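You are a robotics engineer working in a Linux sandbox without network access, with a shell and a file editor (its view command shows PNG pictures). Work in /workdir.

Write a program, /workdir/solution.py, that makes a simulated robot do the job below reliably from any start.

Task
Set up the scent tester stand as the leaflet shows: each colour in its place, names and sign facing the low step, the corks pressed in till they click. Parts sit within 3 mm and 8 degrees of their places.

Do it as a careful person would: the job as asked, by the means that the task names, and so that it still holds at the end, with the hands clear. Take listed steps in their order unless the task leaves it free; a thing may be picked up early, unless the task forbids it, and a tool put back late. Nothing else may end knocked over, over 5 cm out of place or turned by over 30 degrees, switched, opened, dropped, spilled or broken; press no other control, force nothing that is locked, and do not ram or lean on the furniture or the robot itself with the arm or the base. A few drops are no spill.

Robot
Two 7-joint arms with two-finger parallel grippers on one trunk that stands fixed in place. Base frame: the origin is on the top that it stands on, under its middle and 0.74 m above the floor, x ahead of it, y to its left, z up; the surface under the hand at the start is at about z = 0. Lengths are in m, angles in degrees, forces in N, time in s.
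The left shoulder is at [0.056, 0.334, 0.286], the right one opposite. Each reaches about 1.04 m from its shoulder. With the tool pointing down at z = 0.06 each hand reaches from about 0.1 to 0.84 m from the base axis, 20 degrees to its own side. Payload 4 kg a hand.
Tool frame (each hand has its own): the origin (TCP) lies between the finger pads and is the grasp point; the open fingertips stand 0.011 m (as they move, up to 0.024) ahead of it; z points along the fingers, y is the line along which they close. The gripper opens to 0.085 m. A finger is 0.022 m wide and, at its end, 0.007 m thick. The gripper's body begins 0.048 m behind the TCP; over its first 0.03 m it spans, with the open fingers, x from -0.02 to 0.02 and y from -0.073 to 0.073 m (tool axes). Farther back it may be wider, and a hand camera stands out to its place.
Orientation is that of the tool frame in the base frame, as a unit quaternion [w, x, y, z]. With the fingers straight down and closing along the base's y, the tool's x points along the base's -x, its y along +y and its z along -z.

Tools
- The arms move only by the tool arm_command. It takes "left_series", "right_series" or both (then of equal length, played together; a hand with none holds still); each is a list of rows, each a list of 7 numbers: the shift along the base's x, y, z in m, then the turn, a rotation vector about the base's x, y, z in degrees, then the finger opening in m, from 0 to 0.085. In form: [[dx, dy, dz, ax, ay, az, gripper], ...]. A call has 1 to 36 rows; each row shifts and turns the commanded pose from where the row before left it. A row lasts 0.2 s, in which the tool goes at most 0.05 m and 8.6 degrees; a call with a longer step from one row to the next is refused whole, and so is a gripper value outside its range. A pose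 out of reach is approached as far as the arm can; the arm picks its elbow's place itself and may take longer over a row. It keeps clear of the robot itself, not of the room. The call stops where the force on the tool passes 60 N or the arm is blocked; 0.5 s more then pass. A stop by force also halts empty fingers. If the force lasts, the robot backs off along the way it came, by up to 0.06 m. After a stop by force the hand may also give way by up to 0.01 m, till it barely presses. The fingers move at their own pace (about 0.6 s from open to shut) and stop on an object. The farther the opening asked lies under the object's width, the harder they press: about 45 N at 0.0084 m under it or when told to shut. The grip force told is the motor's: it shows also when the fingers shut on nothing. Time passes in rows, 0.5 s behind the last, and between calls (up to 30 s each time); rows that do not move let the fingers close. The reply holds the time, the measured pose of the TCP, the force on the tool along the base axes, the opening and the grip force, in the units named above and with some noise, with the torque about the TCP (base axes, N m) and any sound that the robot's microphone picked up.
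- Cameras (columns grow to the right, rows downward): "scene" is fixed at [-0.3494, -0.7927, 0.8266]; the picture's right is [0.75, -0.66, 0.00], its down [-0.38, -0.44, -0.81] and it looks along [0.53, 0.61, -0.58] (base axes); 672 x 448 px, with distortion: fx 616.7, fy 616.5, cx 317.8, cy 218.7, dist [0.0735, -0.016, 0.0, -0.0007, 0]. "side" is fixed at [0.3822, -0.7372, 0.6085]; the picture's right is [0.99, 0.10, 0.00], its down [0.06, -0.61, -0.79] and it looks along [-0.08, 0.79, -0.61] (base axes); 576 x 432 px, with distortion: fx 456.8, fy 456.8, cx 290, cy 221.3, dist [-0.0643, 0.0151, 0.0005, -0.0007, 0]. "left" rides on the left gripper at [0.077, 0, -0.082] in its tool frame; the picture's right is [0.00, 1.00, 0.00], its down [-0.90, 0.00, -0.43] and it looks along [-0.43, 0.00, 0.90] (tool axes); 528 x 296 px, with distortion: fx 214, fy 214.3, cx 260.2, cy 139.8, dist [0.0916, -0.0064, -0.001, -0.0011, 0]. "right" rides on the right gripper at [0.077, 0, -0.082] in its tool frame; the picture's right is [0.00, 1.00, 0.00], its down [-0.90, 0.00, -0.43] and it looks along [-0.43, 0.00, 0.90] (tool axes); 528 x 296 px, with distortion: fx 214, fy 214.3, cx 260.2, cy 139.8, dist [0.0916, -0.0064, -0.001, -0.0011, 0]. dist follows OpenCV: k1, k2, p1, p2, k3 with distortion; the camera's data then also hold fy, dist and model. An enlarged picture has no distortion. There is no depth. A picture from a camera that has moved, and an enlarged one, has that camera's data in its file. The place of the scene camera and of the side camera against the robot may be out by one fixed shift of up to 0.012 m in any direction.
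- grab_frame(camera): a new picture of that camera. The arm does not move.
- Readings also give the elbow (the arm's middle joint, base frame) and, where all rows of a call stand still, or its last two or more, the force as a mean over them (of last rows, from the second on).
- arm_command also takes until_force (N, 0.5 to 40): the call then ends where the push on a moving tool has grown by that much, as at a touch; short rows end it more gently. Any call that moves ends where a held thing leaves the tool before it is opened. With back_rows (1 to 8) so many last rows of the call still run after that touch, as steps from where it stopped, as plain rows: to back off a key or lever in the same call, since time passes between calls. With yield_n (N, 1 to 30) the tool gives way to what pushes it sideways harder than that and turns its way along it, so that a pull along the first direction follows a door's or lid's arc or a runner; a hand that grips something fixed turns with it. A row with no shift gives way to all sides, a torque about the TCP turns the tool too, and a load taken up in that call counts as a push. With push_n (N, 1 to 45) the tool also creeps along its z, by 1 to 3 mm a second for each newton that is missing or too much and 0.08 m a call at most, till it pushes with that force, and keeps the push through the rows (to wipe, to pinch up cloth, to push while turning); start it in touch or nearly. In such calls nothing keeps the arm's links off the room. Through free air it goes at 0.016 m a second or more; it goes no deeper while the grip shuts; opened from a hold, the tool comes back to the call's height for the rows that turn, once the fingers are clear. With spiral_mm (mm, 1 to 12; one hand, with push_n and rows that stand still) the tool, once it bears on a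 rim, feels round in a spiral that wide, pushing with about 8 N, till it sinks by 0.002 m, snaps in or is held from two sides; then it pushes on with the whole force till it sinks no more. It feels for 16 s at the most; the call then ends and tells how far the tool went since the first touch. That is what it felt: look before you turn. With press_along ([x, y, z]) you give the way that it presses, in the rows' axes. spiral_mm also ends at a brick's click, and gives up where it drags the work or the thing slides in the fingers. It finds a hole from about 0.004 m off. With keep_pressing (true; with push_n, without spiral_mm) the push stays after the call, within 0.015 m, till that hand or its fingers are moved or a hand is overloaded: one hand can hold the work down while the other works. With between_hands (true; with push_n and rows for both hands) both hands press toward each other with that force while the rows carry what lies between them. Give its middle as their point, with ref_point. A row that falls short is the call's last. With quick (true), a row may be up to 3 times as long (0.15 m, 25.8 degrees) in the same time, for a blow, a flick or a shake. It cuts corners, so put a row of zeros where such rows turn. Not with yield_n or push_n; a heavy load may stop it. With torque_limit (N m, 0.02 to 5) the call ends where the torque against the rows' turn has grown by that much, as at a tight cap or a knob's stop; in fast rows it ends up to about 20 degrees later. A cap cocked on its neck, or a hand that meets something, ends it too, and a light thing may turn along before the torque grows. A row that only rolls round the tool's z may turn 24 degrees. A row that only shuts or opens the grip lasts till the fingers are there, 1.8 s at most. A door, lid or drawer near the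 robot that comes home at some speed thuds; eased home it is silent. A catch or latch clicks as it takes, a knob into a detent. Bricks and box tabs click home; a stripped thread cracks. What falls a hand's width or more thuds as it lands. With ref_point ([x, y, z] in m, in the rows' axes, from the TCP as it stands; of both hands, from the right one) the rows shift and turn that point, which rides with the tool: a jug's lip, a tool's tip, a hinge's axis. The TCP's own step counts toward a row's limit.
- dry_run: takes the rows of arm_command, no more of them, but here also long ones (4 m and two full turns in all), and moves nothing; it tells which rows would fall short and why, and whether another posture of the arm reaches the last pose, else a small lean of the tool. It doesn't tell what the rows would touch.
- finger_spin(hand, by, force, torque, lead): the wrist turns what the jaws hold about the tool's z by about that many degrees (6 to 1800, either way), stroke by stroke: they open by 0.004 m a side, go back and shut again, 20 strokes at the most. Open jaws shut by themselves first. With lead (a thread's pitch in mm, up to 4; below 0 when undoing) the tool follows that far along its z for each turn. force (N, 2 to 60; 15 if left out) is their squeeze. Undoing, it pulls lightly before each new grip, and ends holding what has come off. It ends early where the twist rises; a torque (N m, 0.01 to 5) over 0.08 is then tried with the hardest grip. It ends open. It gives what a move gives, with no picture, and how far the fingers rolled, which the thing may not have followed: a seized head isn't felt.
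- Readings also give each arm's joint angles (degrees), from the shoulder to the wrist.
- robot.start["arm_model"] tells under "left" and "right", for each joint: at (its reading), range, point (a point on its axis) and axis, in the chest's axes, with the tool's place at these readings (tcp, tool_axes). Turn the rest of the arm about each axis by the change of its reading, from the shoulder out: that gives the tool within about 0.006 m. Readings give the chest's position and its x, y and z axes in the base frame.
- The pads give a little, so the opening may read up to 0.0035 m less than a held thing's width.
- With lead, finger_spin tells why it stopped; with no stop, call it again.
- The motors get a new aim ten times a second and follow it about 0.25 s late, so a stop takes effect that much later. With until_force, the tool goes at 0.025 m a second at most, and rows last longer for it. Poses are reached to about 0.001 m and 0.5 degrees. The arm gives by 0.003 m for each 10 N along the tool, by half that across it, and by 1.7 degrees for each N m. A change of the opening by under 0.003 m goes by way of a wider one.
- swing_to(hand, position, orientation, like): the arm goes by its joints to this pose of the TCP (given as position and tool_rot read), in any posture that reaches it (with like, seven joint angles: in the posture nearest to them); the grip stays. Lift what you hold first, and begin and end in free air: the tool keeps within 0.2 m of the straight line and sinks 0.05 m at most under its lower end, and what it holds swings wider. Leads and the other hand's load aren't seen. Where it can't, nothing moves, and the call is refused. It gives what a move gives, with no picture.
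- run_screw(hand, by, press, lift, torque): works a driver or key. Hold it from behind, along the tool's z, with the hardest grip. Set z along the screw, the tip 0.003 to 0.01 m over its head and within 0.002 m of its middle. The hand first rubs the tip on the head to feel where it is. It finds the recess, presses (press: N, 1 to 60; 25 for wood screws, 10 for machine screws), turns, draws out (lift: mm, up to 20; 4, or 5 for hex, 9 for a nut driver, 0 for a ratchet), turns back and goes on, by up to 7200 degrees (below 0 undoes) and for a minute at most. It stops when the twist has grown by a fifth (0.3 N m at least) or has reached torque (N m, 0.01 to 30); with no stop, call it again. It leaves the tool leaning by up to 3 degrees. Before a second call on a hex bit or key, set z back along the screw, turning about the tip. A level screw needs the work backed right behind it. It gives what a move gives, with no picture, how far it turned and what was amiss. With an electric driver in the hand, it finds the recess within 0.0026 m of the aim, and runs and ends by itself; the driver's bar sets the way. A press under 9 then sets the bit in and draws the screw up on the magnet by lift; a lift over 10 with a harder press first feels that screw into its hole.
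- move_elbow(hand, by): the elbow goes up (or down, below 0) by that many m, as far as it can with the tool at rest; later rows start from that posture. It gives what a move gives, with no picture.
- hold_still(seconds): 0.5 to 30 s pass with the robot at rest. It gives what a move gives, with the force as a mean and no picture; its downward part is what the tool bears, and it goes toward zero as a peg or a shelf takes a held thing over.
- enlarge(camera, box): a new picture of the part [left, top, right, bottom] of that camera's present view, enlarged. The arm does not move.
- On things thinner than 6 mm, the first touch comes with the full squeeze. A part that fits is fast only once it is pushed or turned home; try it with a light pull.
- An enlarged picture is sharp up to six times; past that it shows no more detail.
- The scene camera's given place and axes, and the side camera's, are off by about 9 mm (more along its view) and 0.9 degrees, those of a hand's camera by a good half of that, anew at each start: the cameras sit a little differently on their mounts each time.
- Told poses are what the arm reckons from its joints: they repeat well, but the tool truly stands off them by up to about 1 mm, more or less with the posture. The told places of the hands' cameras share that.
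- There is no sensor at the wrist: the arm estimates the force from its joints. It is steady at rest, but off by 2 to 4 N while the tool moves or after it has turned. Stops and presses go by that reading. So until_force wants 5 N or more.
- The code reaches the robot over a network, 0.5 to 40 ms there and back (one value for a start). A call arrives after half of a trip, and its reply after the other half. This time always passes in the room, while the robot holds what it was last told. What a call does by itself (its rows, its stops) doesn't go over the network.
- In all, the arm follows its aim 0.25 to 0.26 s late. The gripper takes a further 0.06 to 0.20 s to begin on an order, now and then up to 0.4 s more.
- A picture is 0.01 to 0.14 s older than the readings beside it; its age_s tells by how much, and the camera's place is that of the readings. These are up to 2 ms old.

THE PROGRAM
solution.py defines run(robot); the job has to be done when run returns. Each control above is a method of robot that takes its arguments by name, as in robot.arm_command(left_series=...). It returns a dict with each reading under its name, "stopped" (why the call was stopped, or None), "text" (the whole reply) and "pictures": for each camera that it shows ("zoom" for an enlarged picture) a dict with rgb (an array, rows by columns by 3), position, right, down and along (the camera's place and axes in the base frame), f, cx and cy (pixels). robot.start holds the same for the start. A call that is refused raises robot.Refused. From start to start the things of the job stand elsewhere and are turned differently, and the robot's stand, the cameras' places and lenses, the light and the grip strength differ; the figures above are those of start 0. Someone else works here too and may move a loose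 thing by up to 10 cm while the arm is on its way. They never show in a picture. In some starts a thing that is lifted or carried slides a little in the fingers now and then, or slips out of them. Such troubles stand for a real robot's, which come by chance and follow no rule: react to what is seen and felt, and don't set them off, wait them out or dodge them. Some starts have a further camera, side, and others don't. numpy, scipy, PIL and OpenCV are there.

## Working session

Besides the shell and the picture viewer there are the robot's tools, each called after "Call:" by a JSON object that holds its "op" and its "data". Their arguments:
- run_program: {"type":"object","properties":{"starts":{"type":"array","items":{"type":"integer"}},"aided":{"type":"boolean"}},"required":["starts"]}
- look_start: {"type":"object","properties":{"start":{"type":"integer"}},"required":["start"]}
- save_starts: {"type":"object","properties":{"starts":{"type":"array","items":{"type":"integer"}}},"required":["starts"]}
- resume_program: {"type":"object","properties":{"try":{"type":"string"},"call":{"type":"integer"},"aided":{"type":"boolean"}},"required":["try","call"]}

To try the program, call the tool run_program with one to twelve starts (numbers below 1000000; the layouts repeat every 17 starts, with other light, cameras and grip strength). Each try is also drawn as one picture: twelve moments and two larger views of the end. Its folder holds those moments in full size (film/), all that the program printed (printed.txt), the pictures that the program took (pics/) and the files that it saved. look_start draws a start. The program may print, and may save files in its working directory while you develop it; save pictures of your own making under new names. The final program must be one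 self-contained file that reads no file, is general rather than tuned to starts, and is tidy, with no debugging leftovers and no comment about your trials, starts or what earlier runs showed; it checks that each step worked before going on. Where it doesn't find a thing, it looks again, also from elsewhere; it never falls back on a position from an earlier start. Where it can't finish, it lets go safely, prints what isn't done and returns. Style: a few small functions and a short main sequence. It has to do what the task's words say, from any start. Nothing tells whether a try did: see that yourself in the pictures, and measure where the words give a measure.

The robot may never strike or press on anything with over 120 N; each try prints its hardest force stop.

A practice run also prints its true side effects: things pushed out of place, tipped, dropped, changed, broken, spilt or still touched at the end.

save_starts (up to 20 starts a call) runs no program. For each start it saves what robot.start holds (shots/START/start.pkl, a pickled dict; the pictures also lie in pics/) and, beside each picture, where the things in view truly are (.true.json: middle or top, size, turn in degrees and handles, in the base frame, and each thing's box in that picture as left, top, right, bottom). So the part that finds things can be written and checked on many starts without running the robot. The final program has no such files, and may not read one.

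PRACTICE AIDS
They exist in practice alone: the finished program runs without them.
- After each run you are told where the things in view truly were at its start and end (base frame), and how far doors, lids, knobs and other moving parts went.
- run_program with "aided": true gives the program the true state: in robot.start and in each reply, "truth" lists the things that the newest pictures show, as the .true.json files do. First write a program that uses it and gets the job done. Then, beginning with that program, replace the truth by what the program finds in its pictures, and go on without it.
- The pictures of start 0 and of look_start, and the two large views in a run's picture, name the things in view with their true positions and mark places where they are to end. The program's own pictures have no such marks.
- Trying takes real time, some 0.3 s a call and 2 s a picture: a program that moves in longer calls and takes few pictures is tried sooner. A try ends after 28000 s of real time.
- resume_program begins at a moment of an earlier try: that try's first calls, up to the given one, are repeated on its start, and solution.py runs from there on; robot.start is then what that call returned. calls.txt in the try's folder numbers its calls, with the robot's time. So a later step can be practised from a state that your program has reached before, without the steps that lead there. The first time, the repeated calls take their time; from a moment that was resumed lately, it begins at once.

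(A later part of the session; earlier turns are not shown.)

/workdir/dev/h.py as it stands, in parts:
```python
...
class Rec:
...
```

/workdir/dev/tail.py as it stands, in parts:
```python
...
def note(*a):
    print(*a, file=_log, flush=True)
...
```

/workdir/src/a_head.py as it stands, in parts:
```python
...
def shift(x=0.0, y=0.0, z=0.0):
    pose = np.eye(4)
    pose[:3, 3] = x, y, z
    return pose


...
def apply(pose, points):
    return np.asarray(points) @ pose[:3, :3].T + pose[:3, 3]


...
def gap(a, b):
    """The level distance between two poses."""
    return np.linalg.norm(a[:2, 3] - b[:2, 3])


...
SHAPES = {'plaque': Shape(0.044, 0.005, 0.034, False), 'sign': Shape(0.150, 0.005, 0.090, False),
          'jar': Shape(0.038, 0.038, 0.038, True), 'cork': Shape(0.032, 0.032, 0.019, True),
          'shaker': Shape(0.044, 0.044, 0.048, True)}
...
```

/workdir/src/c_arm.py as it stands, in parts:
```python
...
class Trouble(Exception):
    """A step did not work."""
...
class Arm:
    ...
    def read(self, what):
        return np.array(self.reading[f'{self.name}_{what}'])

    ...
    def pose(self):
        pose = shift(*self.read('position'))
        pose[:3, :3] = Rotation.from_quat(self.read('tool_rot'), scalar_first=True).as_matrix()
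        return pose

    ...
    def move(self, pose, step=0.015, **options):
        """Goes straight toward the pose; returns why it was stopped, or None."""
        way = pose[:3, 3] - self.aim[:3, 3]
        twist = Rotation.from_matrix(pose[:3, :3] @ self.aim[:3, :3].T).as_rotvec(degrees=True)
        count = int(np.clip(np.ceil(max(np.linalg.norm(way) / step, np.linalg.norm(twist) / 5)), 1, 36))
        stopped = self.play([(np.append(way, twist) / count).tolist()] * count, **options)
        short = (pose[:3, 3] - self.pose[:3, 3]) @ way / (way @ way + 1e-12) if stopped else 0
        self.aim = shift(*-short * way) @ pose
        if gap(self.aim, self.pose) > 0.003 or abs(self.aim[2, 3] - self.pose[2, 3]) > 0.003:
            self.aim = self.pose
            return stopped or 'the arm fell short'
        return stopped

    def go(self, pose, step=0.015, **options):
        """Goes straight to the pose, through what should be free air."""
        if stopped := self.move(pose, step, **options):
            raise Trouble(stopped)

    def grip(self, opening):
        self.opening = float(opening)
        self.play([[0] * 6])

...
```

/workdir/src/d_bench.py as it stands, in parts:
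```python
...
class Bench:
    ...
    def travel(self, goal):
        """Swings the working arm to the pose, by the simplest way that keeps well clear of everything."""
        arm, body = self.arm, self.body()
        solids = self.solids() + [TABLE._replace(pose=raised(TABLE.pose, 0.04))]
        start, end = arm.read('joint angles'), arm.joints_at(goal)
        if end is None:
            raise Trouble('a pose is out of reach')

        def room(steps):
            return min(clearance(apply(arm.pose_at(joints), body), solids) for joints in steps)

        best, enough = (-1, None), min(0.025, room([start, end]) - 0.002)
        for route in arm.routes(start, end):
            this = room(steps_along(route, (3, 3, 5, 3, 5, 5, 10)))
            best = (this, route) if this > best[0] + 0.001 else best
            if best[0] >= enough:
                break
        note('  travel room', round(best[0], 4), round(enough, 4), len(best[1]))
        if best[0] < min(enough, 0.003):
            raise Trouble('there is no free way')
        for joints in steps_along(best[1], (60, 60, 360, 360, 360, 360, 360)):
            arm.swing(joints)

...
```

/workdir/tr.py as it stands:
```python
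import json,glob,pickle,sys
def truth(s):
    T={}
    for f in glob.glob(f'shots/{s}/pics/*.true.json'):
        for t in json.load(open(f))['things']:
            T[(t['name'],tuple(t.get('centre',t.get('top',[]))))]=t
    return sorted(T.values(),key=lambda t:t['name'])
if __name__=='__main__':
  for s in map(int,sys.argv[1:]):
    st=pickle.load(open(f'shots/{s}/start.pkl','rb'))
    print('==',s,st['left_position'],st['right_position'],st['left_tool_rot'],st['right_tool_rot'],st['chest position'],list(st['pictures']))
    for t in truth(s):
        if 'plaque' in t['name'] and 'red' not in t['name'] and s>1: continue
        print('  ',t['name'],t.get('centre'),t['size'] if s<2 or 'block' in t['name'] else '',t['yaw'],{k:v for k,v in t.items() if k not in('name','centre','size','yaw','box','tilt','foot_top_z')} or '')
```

```bash
cd /workdir; cat src/e_job.py dev/tail.py dev/h.py; cat build.sh
```

```text
# ---------------------------------------------------------------- finding the parts


def around(pose, half, height):
    return apply(pose, corners((-half, half), (-half, half), (0, height)))


def sweep(bench):
    """Views of the table from along the working arm's side of it."""
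    views = []
    for y in (0.38, 0.22, 0.06, -0.1):
        bench.travel(upright(0.35, y * bench.arm.side, 0.32, -90 * bench.arm.side))
        views.append(bench.arm.look())
    return views


def calibrate(bench):
    """Finds how the working hand's camera sits, and the block's exact pose, from four views of the block."""
    arm, block, views = bench.arm, bench.block, []
    outward = heading(block[:3, 3] - arm.shoulder[:3, 3])
    for yaw, aside in ((-90, 0.05), (-90, -0.05), (0, 0), (90, 0)):
        pose = upright(*block[:2, 3], 0.19, outward + yaw * arm.side) @ shift(0.025, aside)
        if arm.joints_at(pose) is not None:
            bench.travel(pose)
            views.append(arm.look(placed(block, BLOCK_EDGES)[:, :3]))

    def moved(x):
        return block @ nudge([x[6], x[7], 0, 0, 0, x[8]])

    x, share = fit(lambda x: [(view.remount(x[:6]), placed(moved(x), BLOCK_EDGES)) for view in views],
                   [4, 4, 4, 0.5, 0.5, 0.5, 10, 10, 3], [20, 16, 12, 8, 6, 4, 3, 2, 2])
    note('calib', arm.name, x, share, xyy(moved(x)))
    if share < 0.75:
        raise Trouble('the block was not found')
    arm.mount, bench.block = x[:6], moved(x)


def find_leaflet(mosaic):
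    pose = mosaic.search(LEAFLET_LINES, range(-110, -69, 2))
    return fit_pose(mosaic.views, LEAFLET_EDGES, pose, [20, 5, 0, 0, 0, 2], [16, 8, 4, 2, 2])[0]


def take_stock(bench, views):
    """Brings the list of round parts on the table up to date with these views."""
    hidden = [hull(solid) for solid in bench.fixtures() + [solid_of(part) for part in bench.on_block()]]
    found = find_standing(Mosaic([view.hide(hidden) for view in views]))
    for part in reversed(found):
        bench.loose = [other for other in bench.loose if not SHAPES[other.kind].round or (
            gap(other.pose, part.pose) > 0.025 and (part.kind == 'cork' or other[:2] != part[:2]))]
        bench.loose.insert(0, part)
    note('stock', [(p.kind, p.colour, *(p.pose[:2, 3] * 1000).round().astype(int).tolist()) for p in found])


def survey(bench):
    """Finds the block, the leaflet, the rack and all parts."""
    views = []
    for arm in bench.arms:
        bench.use(arm)
        new = sweep(bench)
        if not views:
            mosaic = Mosaic(new)
            bench.block, bench.leaflet = mosaic.search(BLOCK_EDGES, range(0, 360, 3)), find_leaflet(mosaic)
        calibrate(bench)
        views += [view.remount(arm.mount) for view in new]
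    mosaic = Mosaic(views)
    bench.leaflet = find_leaflet(mosaic)
    bench.rack, share = fit_pose(views, RACK_EDGES, mosaic.search(RACK_EDGES, range(0, 360, 3)), [3, 3, 0, 0, 0, 2], [4, 2, 2])
    note('rack', xyy(bench.rack), share, 'leaflet', xyy(bench.leaflet))
    if share < 0.5:
        raise Trouble('the rack was not found')
    bench.loose = find_plates(mosaic, bench.rack)
    take_stock(bench, views)


def look_round(bench, spot):
    """Looks at the table round a spot from two sides."""
    arm, views = bench.arm, []
    outward = heading(spot[:3, 3] - arm.shoulder[:3, 3])
    for yaw in (-70, 70):
        poses = [upright(*(spot[:2, 3] + share * (arm.ready - spot)[:2, 3]), 0.28, outward + yaw) for share in (0, 0.25, 0.5, 1)]
        bench.travel(next(pose for pose in poses if arm.joints_at(pose) is not None
                          and clearance(apply(pose, bench.body()), bench.solids()) > 0.02))
        views.append(arm.look())
    take_stock(bench, views)


def find(bench, kind, colour):
    """A loose part for this seat. Where none is known, the table is searched again."""
    for arm in [None] + sorted(bench.arms, key=lambda arm: arm is not bench.arm):
        if arm is not None:
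            bench.use(arm)
            take_stock(bench, sweep(bench))
        parts = [part for part in bench.loose if part.kind == kind and part.colour in (colour, None)]
        if parts:
            return min(parts, key=lambda part: gap(part.pose, bench.arm.ready))
    raise Trouble('it was not found')


# ---------------------------------------------------------------- moving the parts


def pick(bench, part, seat):
    """Takes the part up, after a close look at where it is."""
    _, arm, grip, tool = bench.plan(part, seat)
    shape = SHAPES[part.kind]
    bench.use(arm)
    arm.grip(opening_for(part.kind))
    bench.travel(raised(tool, HOVER))
    view = arm.look(around(part.pose, shape.length / 2 + 0.012, shape.height))
    pose, share = fit_part(view, part, [3, 3, 0, 0, 0, 0 if shape.round else 1], sunk=-1 if shape.round else 0.013)
    note('  seen', six(inverse(part.pose) @ pose), round(share, 2), truth_of(arm, part.kind, part.colour, pose))
    bench.loose = [other for other in bench.loose if other is not part]
    bench.last_seen = part
    if share < 0.5 or gap(pose, part.pose) > 0.008:
        raise Trouble('it is not where it was')
    tool = pose @ inverse(part.pose) @ tool
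    arm.go(raised(tool, 0.04))
    arm.go(tool, step=0.004, until_force=8)
    arm.grip(0)
    if abs(arm.read('width') - shape.width) > 0.003:
        raise Trouble('the grip missed it')
    bench.held = part._replace(pose=inverse(grip))
    arm.go(raised(tool, HOVER), step=0.006)


def look_at_seat(bench, seat):
    """Measures, in one picture, where the block is and how the held part sits in the fingers."""
    arm, part = bench.arm, bench.held
    shape = SHAPES[part.kind]
    in_air = part._replace(pose=arm.pose @ part.pose)
    view = arm.look(np.vstack([around(seat, 0.06, HOLE), hull(solid_of(in_air))]))
    in_air = part._replace(pose=arm.pose @ part.pose)
    pose, share = fit_part(view, in_air, [3, 0.5, 3, 0, 4, 0], (8, 6, 4, 2, 2))
    view.hide([hull(solid_of(other)) for other in bench.on_block() + [in_air]])
    block, block_share = fit_pose([view], BLOCK_EDGES, bench.block, [3, 3, 0, 0, 0, 1], (8, 4, 2, 2))
    note('  in hand', six(inverse(in_air.pose) @ pose), round(share, 2), 'block', six(inverse(bench.block) @ block)[[0, 1, 5]], round(block_share, 2), truth_of(arm, part.kind, part.colour, pose))
    if block_share < 0.5:
        raise Trouble('the block is not where it was')
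    bench.block = block


def put(bench, key):
    """Sets the held part into its seat, and lets go."""
    arm, part = bench.arm, bench.held
    seat = bench.block @ SEATS[key]
    _, tool = bench.best_tool_pose(arm, part._replace(pose=seat), inverse(part.pose), bench.solids())
    if tool is None:
        raise Trouble('the hand cannot get at the seat')
    bench.travel(raised(tool, HOVER))
    arm.go(raised(tool, 0.035), until_force=10)
    look_at_seat(bench, seat)
    tool = bench.block @ SEATS[key] @ inverse(seat) @ tool
    arm.go(raised(tool, 0.015), until_force=10)
    arm.heard.clear()
    arm.move(raised(tool, -0.005), step=0.002, until_force=8)
    note('  stop', six(inverse(tool) @ arm.pose), arm.heard)
    if arm.pose[2, 3] - tool[2, 3] > 0.003:
        arm.play([[0] * 6] * 3, push_n=10, spiral_mm=4, press_along=[0, 0, -1])
        arm.aim = arm.pose
        note('  spiral', six(inverse(tool) @ arm.pose), arm.heard, arm.reading['text'].split('\n')[-1])
    if part.kind == 'cork' and 'snap' not in arm.heard:
        arm.move(raised(arm.aim, -0.01), step=0.001, until_force=18)
        note('  press', six(inverse(tool) @ arm.pose), arm.heard)
    arm.grip(opening_for(part.kind))
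    bench.held = None
    arm.go(raised(arm.aim, HOVER))
    seat = bench.block @ SEATS[key]
    view = arm.look(around(seat, SHAPES[part.kind].length / 2 + 0.012, SHAPES[part.kind].height + 0.01))
    pose, share = fit_part(view, part._replace(pose=seat), [2, 2, 3, 0, 0, 0], (8, 4, 2, 2), sunk=0 if part.kind == 'cork' else HOLE)
    note('  check', six(inverse(seat) @ pose), round(share, 2), arm.heard, truth_of(arm, part.kind, key[1], pose))
    bench.seated.append(key)


def recover(bench):
    arm = bench.arm
    arm.call('hold_still', seconds=1)
    arm.look()
    if bench.held is not None and arm.read('width') > 0.002:
        raise SystemExit('still holding')
    bench.held = None
    arm.grip(max(arm.opening, arm.read('width') + 0.008))
    arm.move(raised(arm.aim, HOVER))
    arm.grip(0.085)
    look_round(bench, arm.aim)


def install(bench, kind, colour=None):
    for _ in range(3):
        note('==', kind, colour)
        try:
            pick(bench, find(bench, kind, colour), bench.block @ SEATS[kind, colour])
            put(bench, (kind, colour))
            return
        except Trouble as trouble:
            note('TROUBLE', trouble, truth_of(bench.arm, kind, colour, None))
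            recover(bench)
    print('not done', kind, colour)


def run(robot):
    bench = Bench(robot)
    bench.use(bench.arms[1])
    survey(bench)
    for kind in ('plaque', 'jar', 'cork'):
        for colour in PLAN:
            install(bench, kind, colour)
    install(bench, 'sign')
    install(bench, 'shaker')
    bench.use(None)


# ---- development wrapper
import pickle as _pickle, time as _time, traceback as _tb
_log = open('log.txt', 'w')
np.set_printoptions(precision=4, suppress=True, linewidth=200)
def note(*a):
    print(*a, file=_log, flush=True)
def xyy(p):
    return np.array([*(p[:3, 3] * 1000), heading(p[:, 0])]).round(2)
def six(p):
    return np.array([*(p[:3, 3] * 1000), *Rotation.from_matrix(p[:3, :3]).as_rotvec(degrees=True)]).round(2)
_truth = {}
def truth_of(arm, kind, colour, pose):
    name = {'plaque': f'{colour} name plaque', 'jar': f'{colour} scent tester', 'sign': 'tester sign', 'shaker': 'steel shaker'}.get(kind)
    t = _truth.get(name)
    if t is None: return ''
    if pose is None: return t
    return f"| off truth {(apply(pose, (0, 0, SHAPES[kind].height / 2)) - t['centre']) * 1000} tilt {t['tilt']}"
class _Proxy:
    def __init__(s, robot):
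        s.r, s.start, s.Refused, s.n, s.rec = robot, robot.start, robot.Refused, 0, []
    def __getattr__(s, name):
        def call(**kw):
            s.n += 1
            try:
                r = getattr(s.r, name)(**kw)
            except s.Refused as e:
                note(f'  #{s.n} {name} REFUSED {e}'); s.rec.append((name, kw, str(e))); raise
            keep = dict(r)
            _truth.update({t['name']: t for t in r.get('truth') or []})
            if r.get('pictures'):
                keep['pictures'] = {k: {**p, 'rgb': cv2.imencode('.png', p['rgb'])[1]} for k, p in r['pictures'].items()}
            s.rec.append((name, kw, keep))
            h = kw.get('hand') or kw.get('camera') or ('left' if 'left_series' in kw else 'right')
            extra = {k: v for k, v in r.items() if not k.startswith(('left_', 'right_', 'chest', 'text', 'truth', 'time', 'stopped', 'pictures', 'left joints', 'right joints', 'taken')) and 'times; it' not in k}
            opts = {k: v for k, v in kw.items() if not k.endswith('series') and k not in ('hand', 'position', 'orientation', 'like', 'camera')}
            if r.get('stopped'): r = {**r}; short = str(r['stopped'])[:110]
            if name != 'hold_still' or extra:
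                note(f'  #{s.n} {name[:7]} {h[0]}', opts or '', *([f"t={r['time']} p={r[h+'_position']} F={r[h+'_contact_force']} w={r[h+'_width']} g={r[h+'_grasp_force']}"] if 'time' in r else []), 'STOP ' + short if r.get('stopped') else '', extra or '')
            return r
        return call
_run = run
def run(robot):
    p = _Proxy(robot)
    try:
        _run(p)
    except BaseException:
        note(_tb.format_exc()); raise
    finally:
        _pickle.dump((robot.start, p.rec), open('rec.pkl', 'wb'))
# offline harness: execs the sources, loads recorded calls
import pickle,sys,glob,os,time
sys.path.insert(0,'/workdir')
for f in sorted(glob.glob('/workdir/src/[a-z]_*.py')): exec(compile(open(f).read(),f,'exec'))
from dev.io_ import save,tile
np.set_printoptions(precision=3,suppress=True,linewidth=200)
def note(*a): print(*a)
def xyy(p): return np.array([*(p[:3,3]*1000),heading(p[:,0])]).round(2)
def six(p): return np.array([*(p[:3,3]*1000),*Rotation.from_matrix(p[:3,:3]).as_rotvec(degrees=True)]).round(2)
class Rec:
    def __init__(s,run):
        s.start,s.rec=pickle.load(open(sorted(glob.glob(f'/workdir/runs/{run}/rec.pkl')+glob.glob(f'/workdir/runs/{run}_*/rec.pkl'))[0],'rb'))
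    def reading(s,n):
        for k in range(n-1,-1,-1):
            if isinstance(s.rec[k][2],dict) and 'left_position' in s.rec[k][2]: return s.rec[k][2]
        return s.start
    def arm(s,n,name=None):
        a=Arm(s,name or s.rec[n-1][1]['camera']); a.reading=s.reading(n); return a
    def view(s,n,mount=np.zeros(6)):
        name,kw,r=s.rec[n-1]; p=dict(list(r['pictures'].values())[0]); p['rgb']=cv2.imdecode(p['rgb'],1)
        v=View(p,mount)
        if kw['camera'] in SIDES:
            a=s.arm(n); v.hide([apply(a.pose,q) for q in finger_solids(float(a.read('width')))])
        return v
    def pics(s): return [i+1 for i,(n,kw,r) in enumerate(s.rec) if n in('enlarge','grab_frame')]
def draw(v,edges,k=2,col=(0,255,0),im=None):
    if im is None: im=cv2.resize(v.rgb,None,fx=k,fy=k,interpolation=cv2.INTER_CUBIC).clip(0,255).astype(np.uint8)
    for p in v.project(edges[:,:3]): cv2.circle(im,tuple((((p+.5)*k-.5)*16).astype(int).tolist()),16,col,-1,cv2.LINE_AA,4)
    return im
import re
from tr import truth
def mounts(run):
    t=open(sorted(glob.glob(f'/workdir/runs/{run}/log.txt')+glob.glob(f'/workdir/runs/{run}_*/log.txt'))[0]).read()
    return {n:np.array(v.split(),float)[:6] for n,v in re.findall(r'calib (\w+) \[(.*?)\]',t)}
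def survey_views(run):
    R=Rec(run); m=mounts(run)
    return [R.view(n,m[R.rec[n-1][1]['camera']]) for n in R.pics() if R.rec[n-1][0]=='grab_frame'][:8]
#!/bin/sh
cd /workdir; cat src/[a-z]_*.py dev/tail.py > solution.py; python3 -m py_compile solution.py
```

```bash
cd /workdir; ./build.sh
```

```text
(no output)
```

Call:
{"op": "run_program", "data": {"starts": [1], "aided": true}}

```text
start 1: the program crashed; ended at 200 s after 115 calls; force stops 0; side effects: none; picture: runs/010_start1/film.png
truly, at the start (base frame, m): stepped tester block middle [0.352, 0.035, 0.023], turned -92.0 degrees; red scent tester middle [0.354, -0.409, 0.019], turned -171.0 degrees; red name plaque middle [0.293, 0.284, 0.023], turned -100.0 degrees; blue scent tester middle [0.306, -0.28, 0.019], turned 68.0 degrees; blue name plaque middle [0.358, 0.333, 0.023], turned -100.0 degrees; green scent tester middle [0.467, -0.367, 0.019], turned 113.0 degrees; green name plaque middle [0.315, 0.402, 0.023], turned -100.0 degrees; yellow scent tester middle [0.184, -0.068, 0.019], turned 125.0 degrees; yellow name plaque middle [0.348, 0.274, 0.023], turned -100.0 degrees; black scent tester middle [0.452, -0.177, 0.019], turned -121.0 degrees; black name plaque middle [0.304, 0.343, 0.023], turned -100.0 degrees; purple scent tester middle [0.376, -0.332, 0.019], turned -118.0 degrees; purple name plaque middle [0.369, 0.392, 0.023], turned -100.0 degrees; tester sign middle [0.412, 0.323, 0.051], turned -100.0 degrees; steel shaker middle [0.197, 0.093, 0.024], turned -14.0 degrees; tester cork middle [0.257, -0.344, 0.01], turned 61.0 degrees
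truly, at the end (base frame, m): stepped tester block middle [0.352, 0.035, 0.023], turned -92.0 degrees; red scent tester middle [0.354, -0.409, 0.019], turned -171.0 degrees; red name plaque middle [0.358, 0.128, 0.053], turned -92.0 degrees; blue scent tester middle [0.306, -0.28, 0.019], turned 68.0 degrees; blue name plaque middle [0.358, 0.333, 0.023], turned -100.0 degrees; green scent tester middle [0.467, -0.367, 0.019], turned 113.0 degrees; green name plaque middle [0.315, 0.402, 0.023], turned -100.0 degrees; yellow scent tester middle [0.184, -0.068, 0.019], turned 125.0 degrees; yellow name plaque middle [0.347, 0.274, 0.023], turned -100.0 degrees; black scent tester middle [0.452, -0.177, 0.019], turned -121.0 degrees; black name plaque middle [0.304, 0.343, 0.023], turned -100.0 degrees; purple scent tester middle [0.376, -0.332, 0.019], turned -118.0 degrees; purple name plaque middle [0.369, 0.392, 0.023], turned -100.0 degrees; tester sign middle [0.412, 0.323, 0.051], turned -100.0 degrees; steel shaker middle [0.197, 0.093, 0.024], turned -14.0 degrees; tester cork middle [0.257, -0.344, 0.01], turned 61.0 degrees
Traceback (most recent call last):
  File "solution.py", line 886, in install
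    pick(bench, find(bench, kind, colour), bench.block @ SEATS[kind, colour])
                ~~~~^^^^^^^^^^^^^^^^^^^^^
  File "solution.py", line 791, in find
    raise Trouble('it was not found')
<run_path>.Trouble: it was not found

During handling of the above exception, another exception occurred:

Traceback (most recent call last):
  File "solution.py", line 481, in call
    self.reading = getattr(self.robot, control)(**arguments)
                   ~~~~~~~~~~~~~~~~~~~~~~~~~~~~^^^^^^^^^^^^^
  File "solution.py", line 931, in call
    r = getattr(s.r, name)(**kw)
Refused: 0.0933 is not a number from 0 to 0.085

The above exception was the direct cause of the following exception:

Traceback (most recent call last):
  File "solution.py", line 951, in run
    _run(p)
    ~~~~^^^
  File "solution.py", line 901, in run
    install(bench, kind, colour)
    ~~~~~~~^^^^^^^^^^^^^^^^^^^^^
  File "solution.py", line 891, in install
    recover(bench)
    ~~~~~~~^^^^^^^
  File "solution.py", line 876, in recover
    arm.grip(max(arm.opening, arm.read('width') + 0.008))
    ~~~~~~~~^^^^^^^^^^^^^^^^^^^^^^^^^^^^^^^^^^^^^^^^^^^^^
  File "solution.py", line 559, in grip
    self.play([[0] * 6])
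    ~~~~~~~~~^^^^^^^^^^^
  File "solution.py", line 537, in play
    return self.call('arm_command', **{f'{self.name}_series': [[*row, self.opening] for row in rows]}, **options)
           ~~~~~~~~~^^^^^^^^^^^^^^^^^^^^^^^^^^^^^^^^^^^^^^^^^^^^^^^^^^^^^^^^^^^^^^^^^^^^^^^^^^^^^^^^^^^^^^^^^^^^^
  File "solution.py", line 483, in call
    raise Trouble(f'{control} was refused: {refusal}') from refusal
<run_path>.Trouble: arm_command was refused: 0.0933 is not a number from 0 to 0.085
```

```bash
cd /workdir; cut -c1-260 runs/010_start1/log.txt | head -120
```

```text
  #1 swing_t r  t=7.8 p=[0.3496, -0.3005, 0.3396] F=[-1.5, -4.5, 1.5] w=0.0853 g=0.0  
  travel room 0.03 0.025 2
  #2 swing_t r  t=8.6 p=[0.3497, -0.3004, 0.3395] F=[-1.6, -4.2, 1.8] w=0.0853 g=0.1  
  #3 swing_t r  t=11.1 p=[0.4111, -0.3301, 0.7156] F=[-0.9, -4.4, 0.6] w=0.0853 g=0.1  
  #4 swing_t l  t=19.0 p=[0.35, 0.2999, 0.3397] F=[2.3, -6.5, -3.2] w=0.0853 g=0.0  
  travel room 0.03 0.025 2
  #5 swing_t l  t=25.0 p=[0.3498, 0.3797, 0.3202] F=[1.7, -4.5, -2.2] w=0.0853 g=0.0  
  #7 grab_fr l   
  travel room 0.03 0.025 2
  #8 swing_t l  t=28.2 p=[0.3502, 0.2202, 0.3202] F=[0.7, -2.9, -3.0] w=0.0853 g=0.0  
  #10 grab_fr l   
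  travel room 0.03 0.025 2
  #11 swing_t l  t=31.1 p=[0.3501, 0.0593, 0.3198] F=[0.4, -4.8, -1.8] w=0.0853 g=0.0  
  #13 grab_fr l   
  travel room 0.03 0.025 2
  #14 swing_t l  t=33.9 p=[0.3498, -0.1004, 0.3198] F=[0.7, -4.6, -3.2] w=0.0853 g=0.0  
  #16 grab_fr l   
  travel room 0.03 0.025 2
  #17 swing_t l  t=40.6 p=[0.2992, 0.0506, 0.1901] F=[1.4, -1.6, -1.7] w=0.0853 g=0.1  
  #19 enlarge l {'box': [0, 0, 426, 239]}  
  travel room 0.03 0.025 2
  #20 swing_t l  t=43.2 p=[0.3694, -0.0209, 0.1895] F=[0.5, -2.4, -0.7] w=0.0853 g=0.0  
  #22 enlarge l {'box': [79, 0, 506, 239]}  
  travel room 0.03 0.025 2
  #23 swing_t l  t=49.2 p=[0.3694, 0.0141, 0.1901] F=[2.1, -6.0, -3.3] w=0.0853 g=0.0  
  #25 enlarge l {'box': [58, 0, 458, 224]}  
  travel room 0.03 0.025 2
  #26 swing_t l  t=55.3 p=[0.3697, 0.0497, 0.1893] F=[2.3, -6.1, -2.7] w=0.0853 g=0.1  
  #28 enlarge l {'box': [57, 0, 460, 226]}  
calib left [-0.8036  1.28   11.5878 -0.0663  0.0886  0.1969 -4.0584 -0.7108  0.9251] 0.9631710362047441 [351.5   36.09   0.   -92.07]
  travel room 0.03 0.025 2
  #29 swing_t l  t=61.4 p=[0.3501, 0.2998, 0.34] F=[2.8, -6.0, -2.3] w=0.0853 g=0.0  
  #30 swing_t l  t=64.0 p=[0.4105, 0.3304, 0.7162] F=[4.0, -3.4, -4.2] w=0.0853 g=0.0  
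  #31 swing_t r  t=66.6 p=[0.3499, -0.2995, 0.3401] F=[-1.2, -3.8, 2.0] w=0.0853 g=0.1  
  travel room 0.03 0.025 2
  #32 swing_t r  t=72.6 p=[0.3499, -0.3805, 0.3202] F=[-0.8, -3.2, 0.9] w=0.0853 g=0.0  
  #34 grab_fr r   
  travel room 0.03 0.025 2
  #35 swing_t r  t=75.9 p=[0.3497, -0.2196, 0.3199] F=[-0.8, -3.6, 0.4] w=0.0853 g=0.0  
  #37 grab_fr r   
  travel room 0.03 0.025 2
  #38 swing_t r  t=79.0 p=[0.3502, -0.0594, 0.3197] F=[-1.1, -2.9, 1.5] w=0.0853 g=0.0  
  #40 grab_fr r   
  travel room 0.03 0.025 2
  #41 swing_t r  t=81.8 p=[0.3504, 0.1005, 0.3198] F=[-0.6, -3.5, 2.0] w=0.0853 g=0.0  
  #43 grab_fr r   
  travel room 0.03 0.025 2
  #44 swing_t r  t=86.3 p=[0.3631, 0.0913, 0.1895] F=[-0.9, -2.1, 1.6] w=0.0853 g=0.1  
  #46 enlarge r {'box': [11, 0, 434, 237]}  
  travel room 0.03 0.025 2
  #47 swing_t r  t=89.0 p=[0.3006, 0.0124, 0.1899] F=[-0.2, -0.9, 0.6] w=0.0853 g=0.1  
  #49 enlarge r {'box': [103, 0, 525, 236]}  
  travel room 0.03 0.025 2
  #50 swing_t r  t=95.0 p=[0.3675, 0.0556, 0.19] F=[-1.3, -3.8, 0.5] w=0.0853 g=0.0  
  #52 enlarge r {'box': [55, 0, 458, 226]}  
  travel room 0.03 0.025 2
  #53 swing_t r  t=101.1 p=[0.3709, 0.0211, 0.1903] F=[-1.0, -4.1, 1.7] w=0.0853 g=0.1  
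  #55 enlarge r {'box': [58, 0, 455, 223]}  
calib right [-2.715  -0.7955  0.4769  0.1718 -0.4833  0.3916  0.2578  0.1624 -0.0429] 0.9803076923076923 [351.66  35.83   0.   -92.12]
rack [ 358.16  333.33    0.   -100.47] 0.8589951377633711 leaflet [536.03  30.74   0.   -89.93]
stock [('jar', 'yellow', 184, -66), ('jar', 'red', 354, -406), ('jar', 'blue', 306, -278), ('jar', 'purple', 376, -330), ('jar', 'black', 452, -176), ('jar', 'green', 466, -366), ('cork', None, 498, 68), ('cork', None, 318, -150), ('cork', None, 494, -272), ('
== plaque red
  plan right 1.1 grip [  -0.      0.    -46.09   -0.      0.   -180.  ] yaw 80
  #56 arm_com r  t=110.2 p=[0.371, 0.021, 0.1902] F=[-0.3, -3.8, 1.2] w=0.0115 g=0.1  
  travel room 0.03 0.025 2
  #57 swing_t r  t=115.8 p=[0.2927, 0.2847, 0.1119] F=[-2.0, -3.2, 0.8] w=0.0115 g=0.1  
  #59 enlarge r {'box': [173, 84, 359, 189]}  
  seen [-0.72 -0.28 -0.    0.    0.    0.86] 0.69 | off truth [ 0.0201  1.0782 -0.    ] tilt 0
  #60 arm_com r  t=117.7 p=[0.2928, 0.2847, 0.092] F=[-1.2, -2.6, 0.5] w=0.0115 g=0.0  
  #61 arm_com r {'until_force': 8} t=120.2 p=[0.2928, 0.2849, 0.0518] F=[-0.3, -1.7, 0.0] w=0.0115 g=0.1  
  #62 arm_com r  t=121.3 p=[0.2929, 0.2849, 0.0518] F=[-0.1, -1.8, -0.1] w=0.0048 g=21.1  
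  #63 arm_com r  t=123.9 p=[0.2929, 0.285, 0.1121] F=[-0.3, -0.4, 0.1] w=0.0048 g=21.3  
  travel room 0.0292 0.0236 2
  #64 swing_t r  t=125.9 p=[0.3578, 0.1288, 0.1428] F=[-0.7, 0.3, 0.0] w=0.0048 g=21.4  
  #65 arm_com r {'until_force': 10} t=127.4 p=[0.3579, 0.1284, 0.1172] F=[0.1, 0.2, 2.0] w=0.0048 g=21.8  
  #67 enlarge r {'box': [106, 54, 426, 233]}  
  in hand [ 0.58 -0.36 -0.06  0.    0.36  0.  ] 0.71 block [ 0.12 -0.04 -0.  ] 0.97 | off truth [-0.4429 -0.1332 -0.9511] tilt 1
  #68 arm_com r {'until_force': 10} t=129.8 p=[0.3579, 0.1279, 0.0971] F=[0.6, -0.6, -0.2] w=0.0048 g=21.2  
  #69 arm_com r {'until_force': 8} t=132.5 p=[0.3583, 0.129, 0.0811] F=[-0.8, -2.7, 5.8] w=0.0048 g=21.4  
  stop [ 0.47  0.24  0.99 -0.16  0.   -0.01] []
  #70 arm_com r  t=134.1 p=[0.3582, 0.1289, 0.081] F=[0.1, -1.3, -1.0] w=0.012 g=0.0  
  #71 arm_com r  t=135.4 p=[0.3581, 0.1282, 0.1371] F=[-0.6, -1.4, -1.9] w=0.012 g=0.0  
TROUBLE the arm fell short {'name': 'red name plaque', 'centre': [0.358, 0.128, 0.053], 'size': [0.044, 0.005, 0.034], 'yaw': -92.0, 'tilt': 0, 'foot_top_z': [0.036, 0.07]}
  #74 grab_fr r   
  #75 arm_com r  t=138.8 p=[0.3581, 0.1282, 0.137] F=[-0.7, -0.9, -1.4] w=0.0199 g=0.1  
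  #76 arm_com r  t=140.1 p=[0.3574, 0.1287, 0.1979] F=[0.6, -0.4, -1.9] w=0.0199 g=0.1  
  #77 arm_com r  t=141.4 p=[0.3585, 0.1284, 0.1972] F=[0.2, -0.7, -0.8] w=0.0848 g=0.0  
  travel room 0.03 0.025 2
  #78 swing_t r  t=147.2 p=[0.3582, 0.1284, 0.2799] F=[-0.3, -0.5, -0.9] w=0.0848 g=0.1  
  #80 grab_fr r   
  travel room 0.03 0.025 2
  #81 swing_t r  t=155.9 p=[0.3582, 0.1284, 0.2797] F=[0.8, 0.9, -1.2] w=0.0848 g=0.1  
  #83 grab_fr r   
stock [('jar', 'yellow', 184, -66), ('cork', None, 496, 68), ('cork', None, 318, -150), ('cork', None, 282, -210), ('cork', None, 206, -196), ('cork', None, 256, -344), ('cork', None, 494, -274), ('shaker', None, 196, 94)]
== plaque red
  travel room 0.03 0.025 2
  #84 swing_t r  t=159.5 p=[0.4513, -0.1603, 0.3186] F=[0.1, 0.2, -1.4] w=0.0848 g=0.0  
  #85 swing_t r  t=161.6 p=[0.3496, -0.3799, 0.3197] F=[0.1, 0.1, -2.2] w=0.0848 g=0.1  
  #87 grab_fr r   
  travel room 0.03 0.025 2
  #88 swing_t r  t=164.9 p=[0.3503, -0.2198, 0.3198] F=[-0.5, -0.4, -1.6] w=0.0848 g=0.1  
  #90 grab_fr r   
  travel room 0.03 0.025 2
  #91 swing_t r  t=167.7 p=[0.35, -0.0596, 0.3203] F=[0.5, -0.5, -0.4] w=0.0848 g=0.0  
  #93 grab_fr r   
  travel room 0.03 0.025 2
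  #94 swing_t r  t=170.6 p=[0.3498, 0.1001, 0.3198] F=[0.1, 0.5, -1.3] w=0.0848 g=0.0  
  #96 grab_fr r   
stock [('jar', 'red', 354, -406), ('jar', 'yellow', 184, -68), ('jar', 'blue', 306, -278), ('jar', 'purple', 376, -330), ('jar', 'green', 466, -366), ('jar', 'black', 452, -176), ('cork', None, 498, 68), ('cork', None, 494, -272), ('cork', None, 318, -150), ('
  travel room 0.03 0.025 2
  #97 swing_t r  t=175.2 p=[0.3495, -0.3, 0.3401] F=[-0.1, -1.2, -1.1] w=0.0848 g=0.1  
  #98 swing_t r  t=177.8 p=[0.4104, -0.3295, 0.7163] F=[0.8, -1.0, -1.3] w=0.0848 g=0.0  
  #99 swing_t l  t=180.4 p=[0.35, 0.3001, 0.3401] F=[2.0, -4.6, -1.9] w=0.0853 g=0.1  
  travel room 0.03 0.025 2
  #100 swing_t l  t=186.4 p=[0.3499, 0.3803, 0.3196] F=[1.3, -2.8, -1.9] w=0.0853 g=0.0  
  #102 grab_fr l   
  travel room 0.03 0.025 2
  #103 swing_t l  t=189.7 p=[0.3503, 0.2195, 0.3201] F=[1.1, -1.8, -1.7] w=0.0853 g=0.1  
  #105 grab_fr l   
  travel room 0.03 0.025 2
```

```bash
cd /workdir; cat > /tmp/a.py <<'E'
exec(open('dev/h.py').read())
R=Rec('010')
for n in (68,69,70,71):
    name,kw,r=R.rec[n-1]
    print(n,name,{k:(np.array(v).sum(0),len(v)) if k.endswith('series') else v for k,v in kw.items()})
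    print(r['text'][:900] if n==69 else [l for l in r['text'].split('\n') if not l.startswith(('left','right','chest'))])
E
python3 /tmp/a.py; grep -n "until_force\|STOP" runs/008_start0/log.txt | head -30
```

```text
68 arm_command {'right_series': (array([-0.   , -0.   , -0.02 ,  0.   , -0.   , -0.004,  0.   ]), 2), 'until_force': 10}
['time: 129.8']
69 arm_command {'right_series': (array([ 0.  ,  0.  , -0.02,  0.  ,  0.  ,  0.  ,  0.  ]), 11), 'until_force': 8}
time: 132.5
left_position: [0.4104, 0.3303, 0.716]
left_tool_rot: [0.001, 0.907, 0.0, 0.421]
left_contact_force: [1.5, -1.8, -4.1]
left_ft_torque: [0.34, -0.12, 0.02]
left_width: 0.0853
left_grasp_force: 0.0
left_joint angles: [0.1, -14.8, 0.4, 59.7, -0.3, 85.3, 0.3]
left_elbow: [-0.048, 0.3349, 0.6929]
right_position: [0.3583, 0.129, 0.0811]
right_tool_rot: [0.001, 0.72, 0.694, 0.001]
right_contact_force: [-0.8, -2.7, 5.8]
right_ft_torque: [0.07, -0.06, 0.08]
right_width: 0.0048
right_grasp_force: 21.4
right_joint angles: [55.9, 45.2, -1.7, 82.5, 1.6, 52.4, 29.8]
right_elbow: [0.232, -0.0861, 0.5831]
right joints allow a turn about the tool's z of: [250.0, -180.0]
chest position: [-0.0, -0.0001, 0.2858]
chest axes: [[1.0, 0.0, 0.0001], [0.0, 1.0, 0.0], [-0.0001, 0.0, 1.0]]
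70 arm_command {'right_series': (array([0.   , 0.   , 0.   , 0.   , 0.   , 0.   , 0.012]), 1)}
['time: 134.1']
71 arm_command {'right_series': (array([0.   , 0.   , 0.06 , 0.   , 0.   , 0.   , 0.048]), 4)}
['time: 135.4']
40:  #47 arm_com r {'until_force': 8} t=77.5 p=[0.2974, 0.0292, 0.0622] F=[1.1, -0.1, 1.8] w=0.0436 g=45.1 STOP stopped in row 10 (right hand): the force on the tool changed by as much as was asked; the commanded pose now lies on the row's line, as far along as the tool got 
93:  #106 arm_com r {'until_force': 8} t=167.9 p=[0.3869, 0.0599, 0.0772] F=[0.0, -0.5, 2.2] w=0.038 g=45.0 STOP stopped in row 11 (right hand): the force on the tool changed by as much as was asked; the commanded pose now lies on the row's line, as far along as the tool got 
116:  #135 arm_com r {'until_force': 8} t=196.4 p=[0.3873, 0.0601, 0.1001] F=[-1.4, 0.3, -1.4] w=0.032 g=45.2 STOP stopped in row 9 (right hand): the force on the tool changed by as much as was asked; the commanded pose now lies on the row's line, as far along as the tool got {'heard': 'snap'}
```

```bash
cd /workdir; python3 - <<'E'
import re
p='src/c_arm.py'; s=open(p).read()
s=s.replace('''        self.aim = shift(*-short * way) @ pose
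        if gap(self.aim, self.pose) > 0.003 or abs(self.aim[2, 3] - self.pose[2, 3]) > 0.003:
            self.aim = self.pose
            return stopped or 'the arm fell short'
        return stopped
''','''        self.aim = shift(*-short * way) @ pose
        return stopped
''')
s=s.replace('''        if stopped := self.move(pose, step, **options):
            raise Trouble(stopped)
''','''        stopped = self.move(pose, step, **options)
        if stopped or np.linalg.norm((pose - self.pose)[:3, 3]) > 0.004:
            self.aim = self.pose
            raise Trouble(stopped or 'the arm fell short')
''')
s=s.replace("self.opening = float(opening)","self.opening = min(float(opening), 0.085)")
open(p,'w').write(s)
p='src/d_bench.py'; s=open(p).read()
s=s.replace("        note('  travel room', round(best[0], 4), round(enough, 4), len(best[1]))\n","        note('  travel room', round(best[0], 4), round(enough, 4), len(best[1])) if best[0] < enough else 0\n")
open(p,'w').write(s)
p='dev/tail.py'; s=open(p).read()
s=s.replace('''_log = open('log.txt', 'w')''','''_log = open('log.txt', 'w'); _full = open('full.txt', 'w'); _n = [0]''')
s=s.replace('''def note(*a):
    print(*a, file=_log, flush=True)
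''','''def note(*a):
    print(_n[0], *a, file=_log, flush=True); print(*a, file=_full, flush=True)
def _detail(*a):
    print(*a, file=_full, flush=True)
''')
s=s.replace("s.n += 1\n","s.n += 1; _n[0] = s.n\n")
s=s.replace("                note(f'  #{s.n} {name[:7]}","                (note if (r.get('stopped') and 'as was asked' not in r['stopped']) or (extra and set(extra) != {'heard'}) or extra.get('heard', 'snap') != 'snap' else _detail)(f'  #{s.n} {name[:7]}")
s=s.replace('''    return f"| off truth {(apply(pose, (0, 0, SHAPES[kind].height / 2)) - t['centre']) * 1000} tilt {t['tilt']}"''','''    return f"| T {((apply(pose, (0, 0, SHAPES[kind].height / 2)) - t['centre']) * 1000).round(1)} {t['tilt']}"''')
open(p,'w').write(s)
E
./build.sh
```

```text
(no output)
```

Call:
{"op": "run_program", "data": {"starts": [1], "aided": true}}

```text
start 1: the program crashed; ended at 717 s after 456 calls; force stops 0; side effects: scent shaker is still touched; picture: runs/011_start1/film.png
truly, at the start (base frame, m): stepped tester block middle [0.352, 0.035, 0.023], turned -92.0 degrees; red scent tester middle [0.354, -0.409, 0.019], turned -171.0 degrees; red name plaque middle [0.293, 0.284, 0.023], turned -100.0 degrees; blue scent tester middle [0.306, -0.28, 0.019], turned 68.0 degrees; blue name plaque middle [0.358, 0.333, 0.023], turned -100.0 degrees; green scent tester middle [0.467, -0.367, 0.019], turned 113.0 degrees; green name plaque middle [0.315, 0.402, 0.023], turned -100.0 degrees; yellow scent tester middle [0.184, -0.068, 0.019], turned 125.0 degrees; yellow name plaque middle [0.348, 0.274, 0.023], turned -100.0 degrees; black scent tester middle [0.452, -0.177, 0.019], turned -121.0 degrees; black name plaque middle [0.304, 0.343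, 0.023], turned -100.0 degrees; purple scent tester middle [0.376, -0.332, 0.019], turned -118.0 degrees; purple name plaque middle [0.369, 0.392, 0.023], turned -100.0 degrees; tester sign middle [0.412, 0.323, 0.051], turned -100.0 degrees; steel shaker middle [0.197, 0.093, 0.024], turned -14.0 degrees; tester cork middle [0.257, -0.344, 0.01], turned 61.0 degrees
truly, at the end (base frame, m): stepped tester block middle [0.352, 0.034, 0.023], turned -92.0 degrees; red scent tester middle [0.398, 0.126, 0.055], turned -129.0 degrees; red name plaque middle [0.359, 0.128, 0.053], turned -92.0 degrees; blue scent tester middle [0.396, 0.064, 0.055], turned 110.0 degrees; blue name plaque middle [0.356, 0.065, 0.053], turned -92.0 degrees; green scent tester middle [0.394, 0.001, 0.055], turned 144.0 degrees; green name plaque middle [0.353, 0.003, 0.053], turned -92.0 degrees; yellow scent tester middle [0.391, -0.06, 0.055], turned 108.0 degrees; yellow name plaque middle [0.351, -0.059, 0.053], turned -92.0 degrees; black scent tester middle [0.314, 0.114, 0.031], turned -124.0 degrees; black name plaque middle [0.274, 0.116, 0.029], turned -92.0 degrees; purple scent tester middle [0.307, -0.042, 0.031], turned -60.0 degrees; purple name plaque middle [0.267, -0.041, 0.029], turned -92.0 degrees; tester sign middle [0.432, 0.031, 0.081], turned -92.0 degrees; steel shaker middle [0.305, 0.036, 0.044], turned -61.0 degrees; tester cork middle [0.398, 0.126, 0.077], turned 116.0 degrees
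still holding
```

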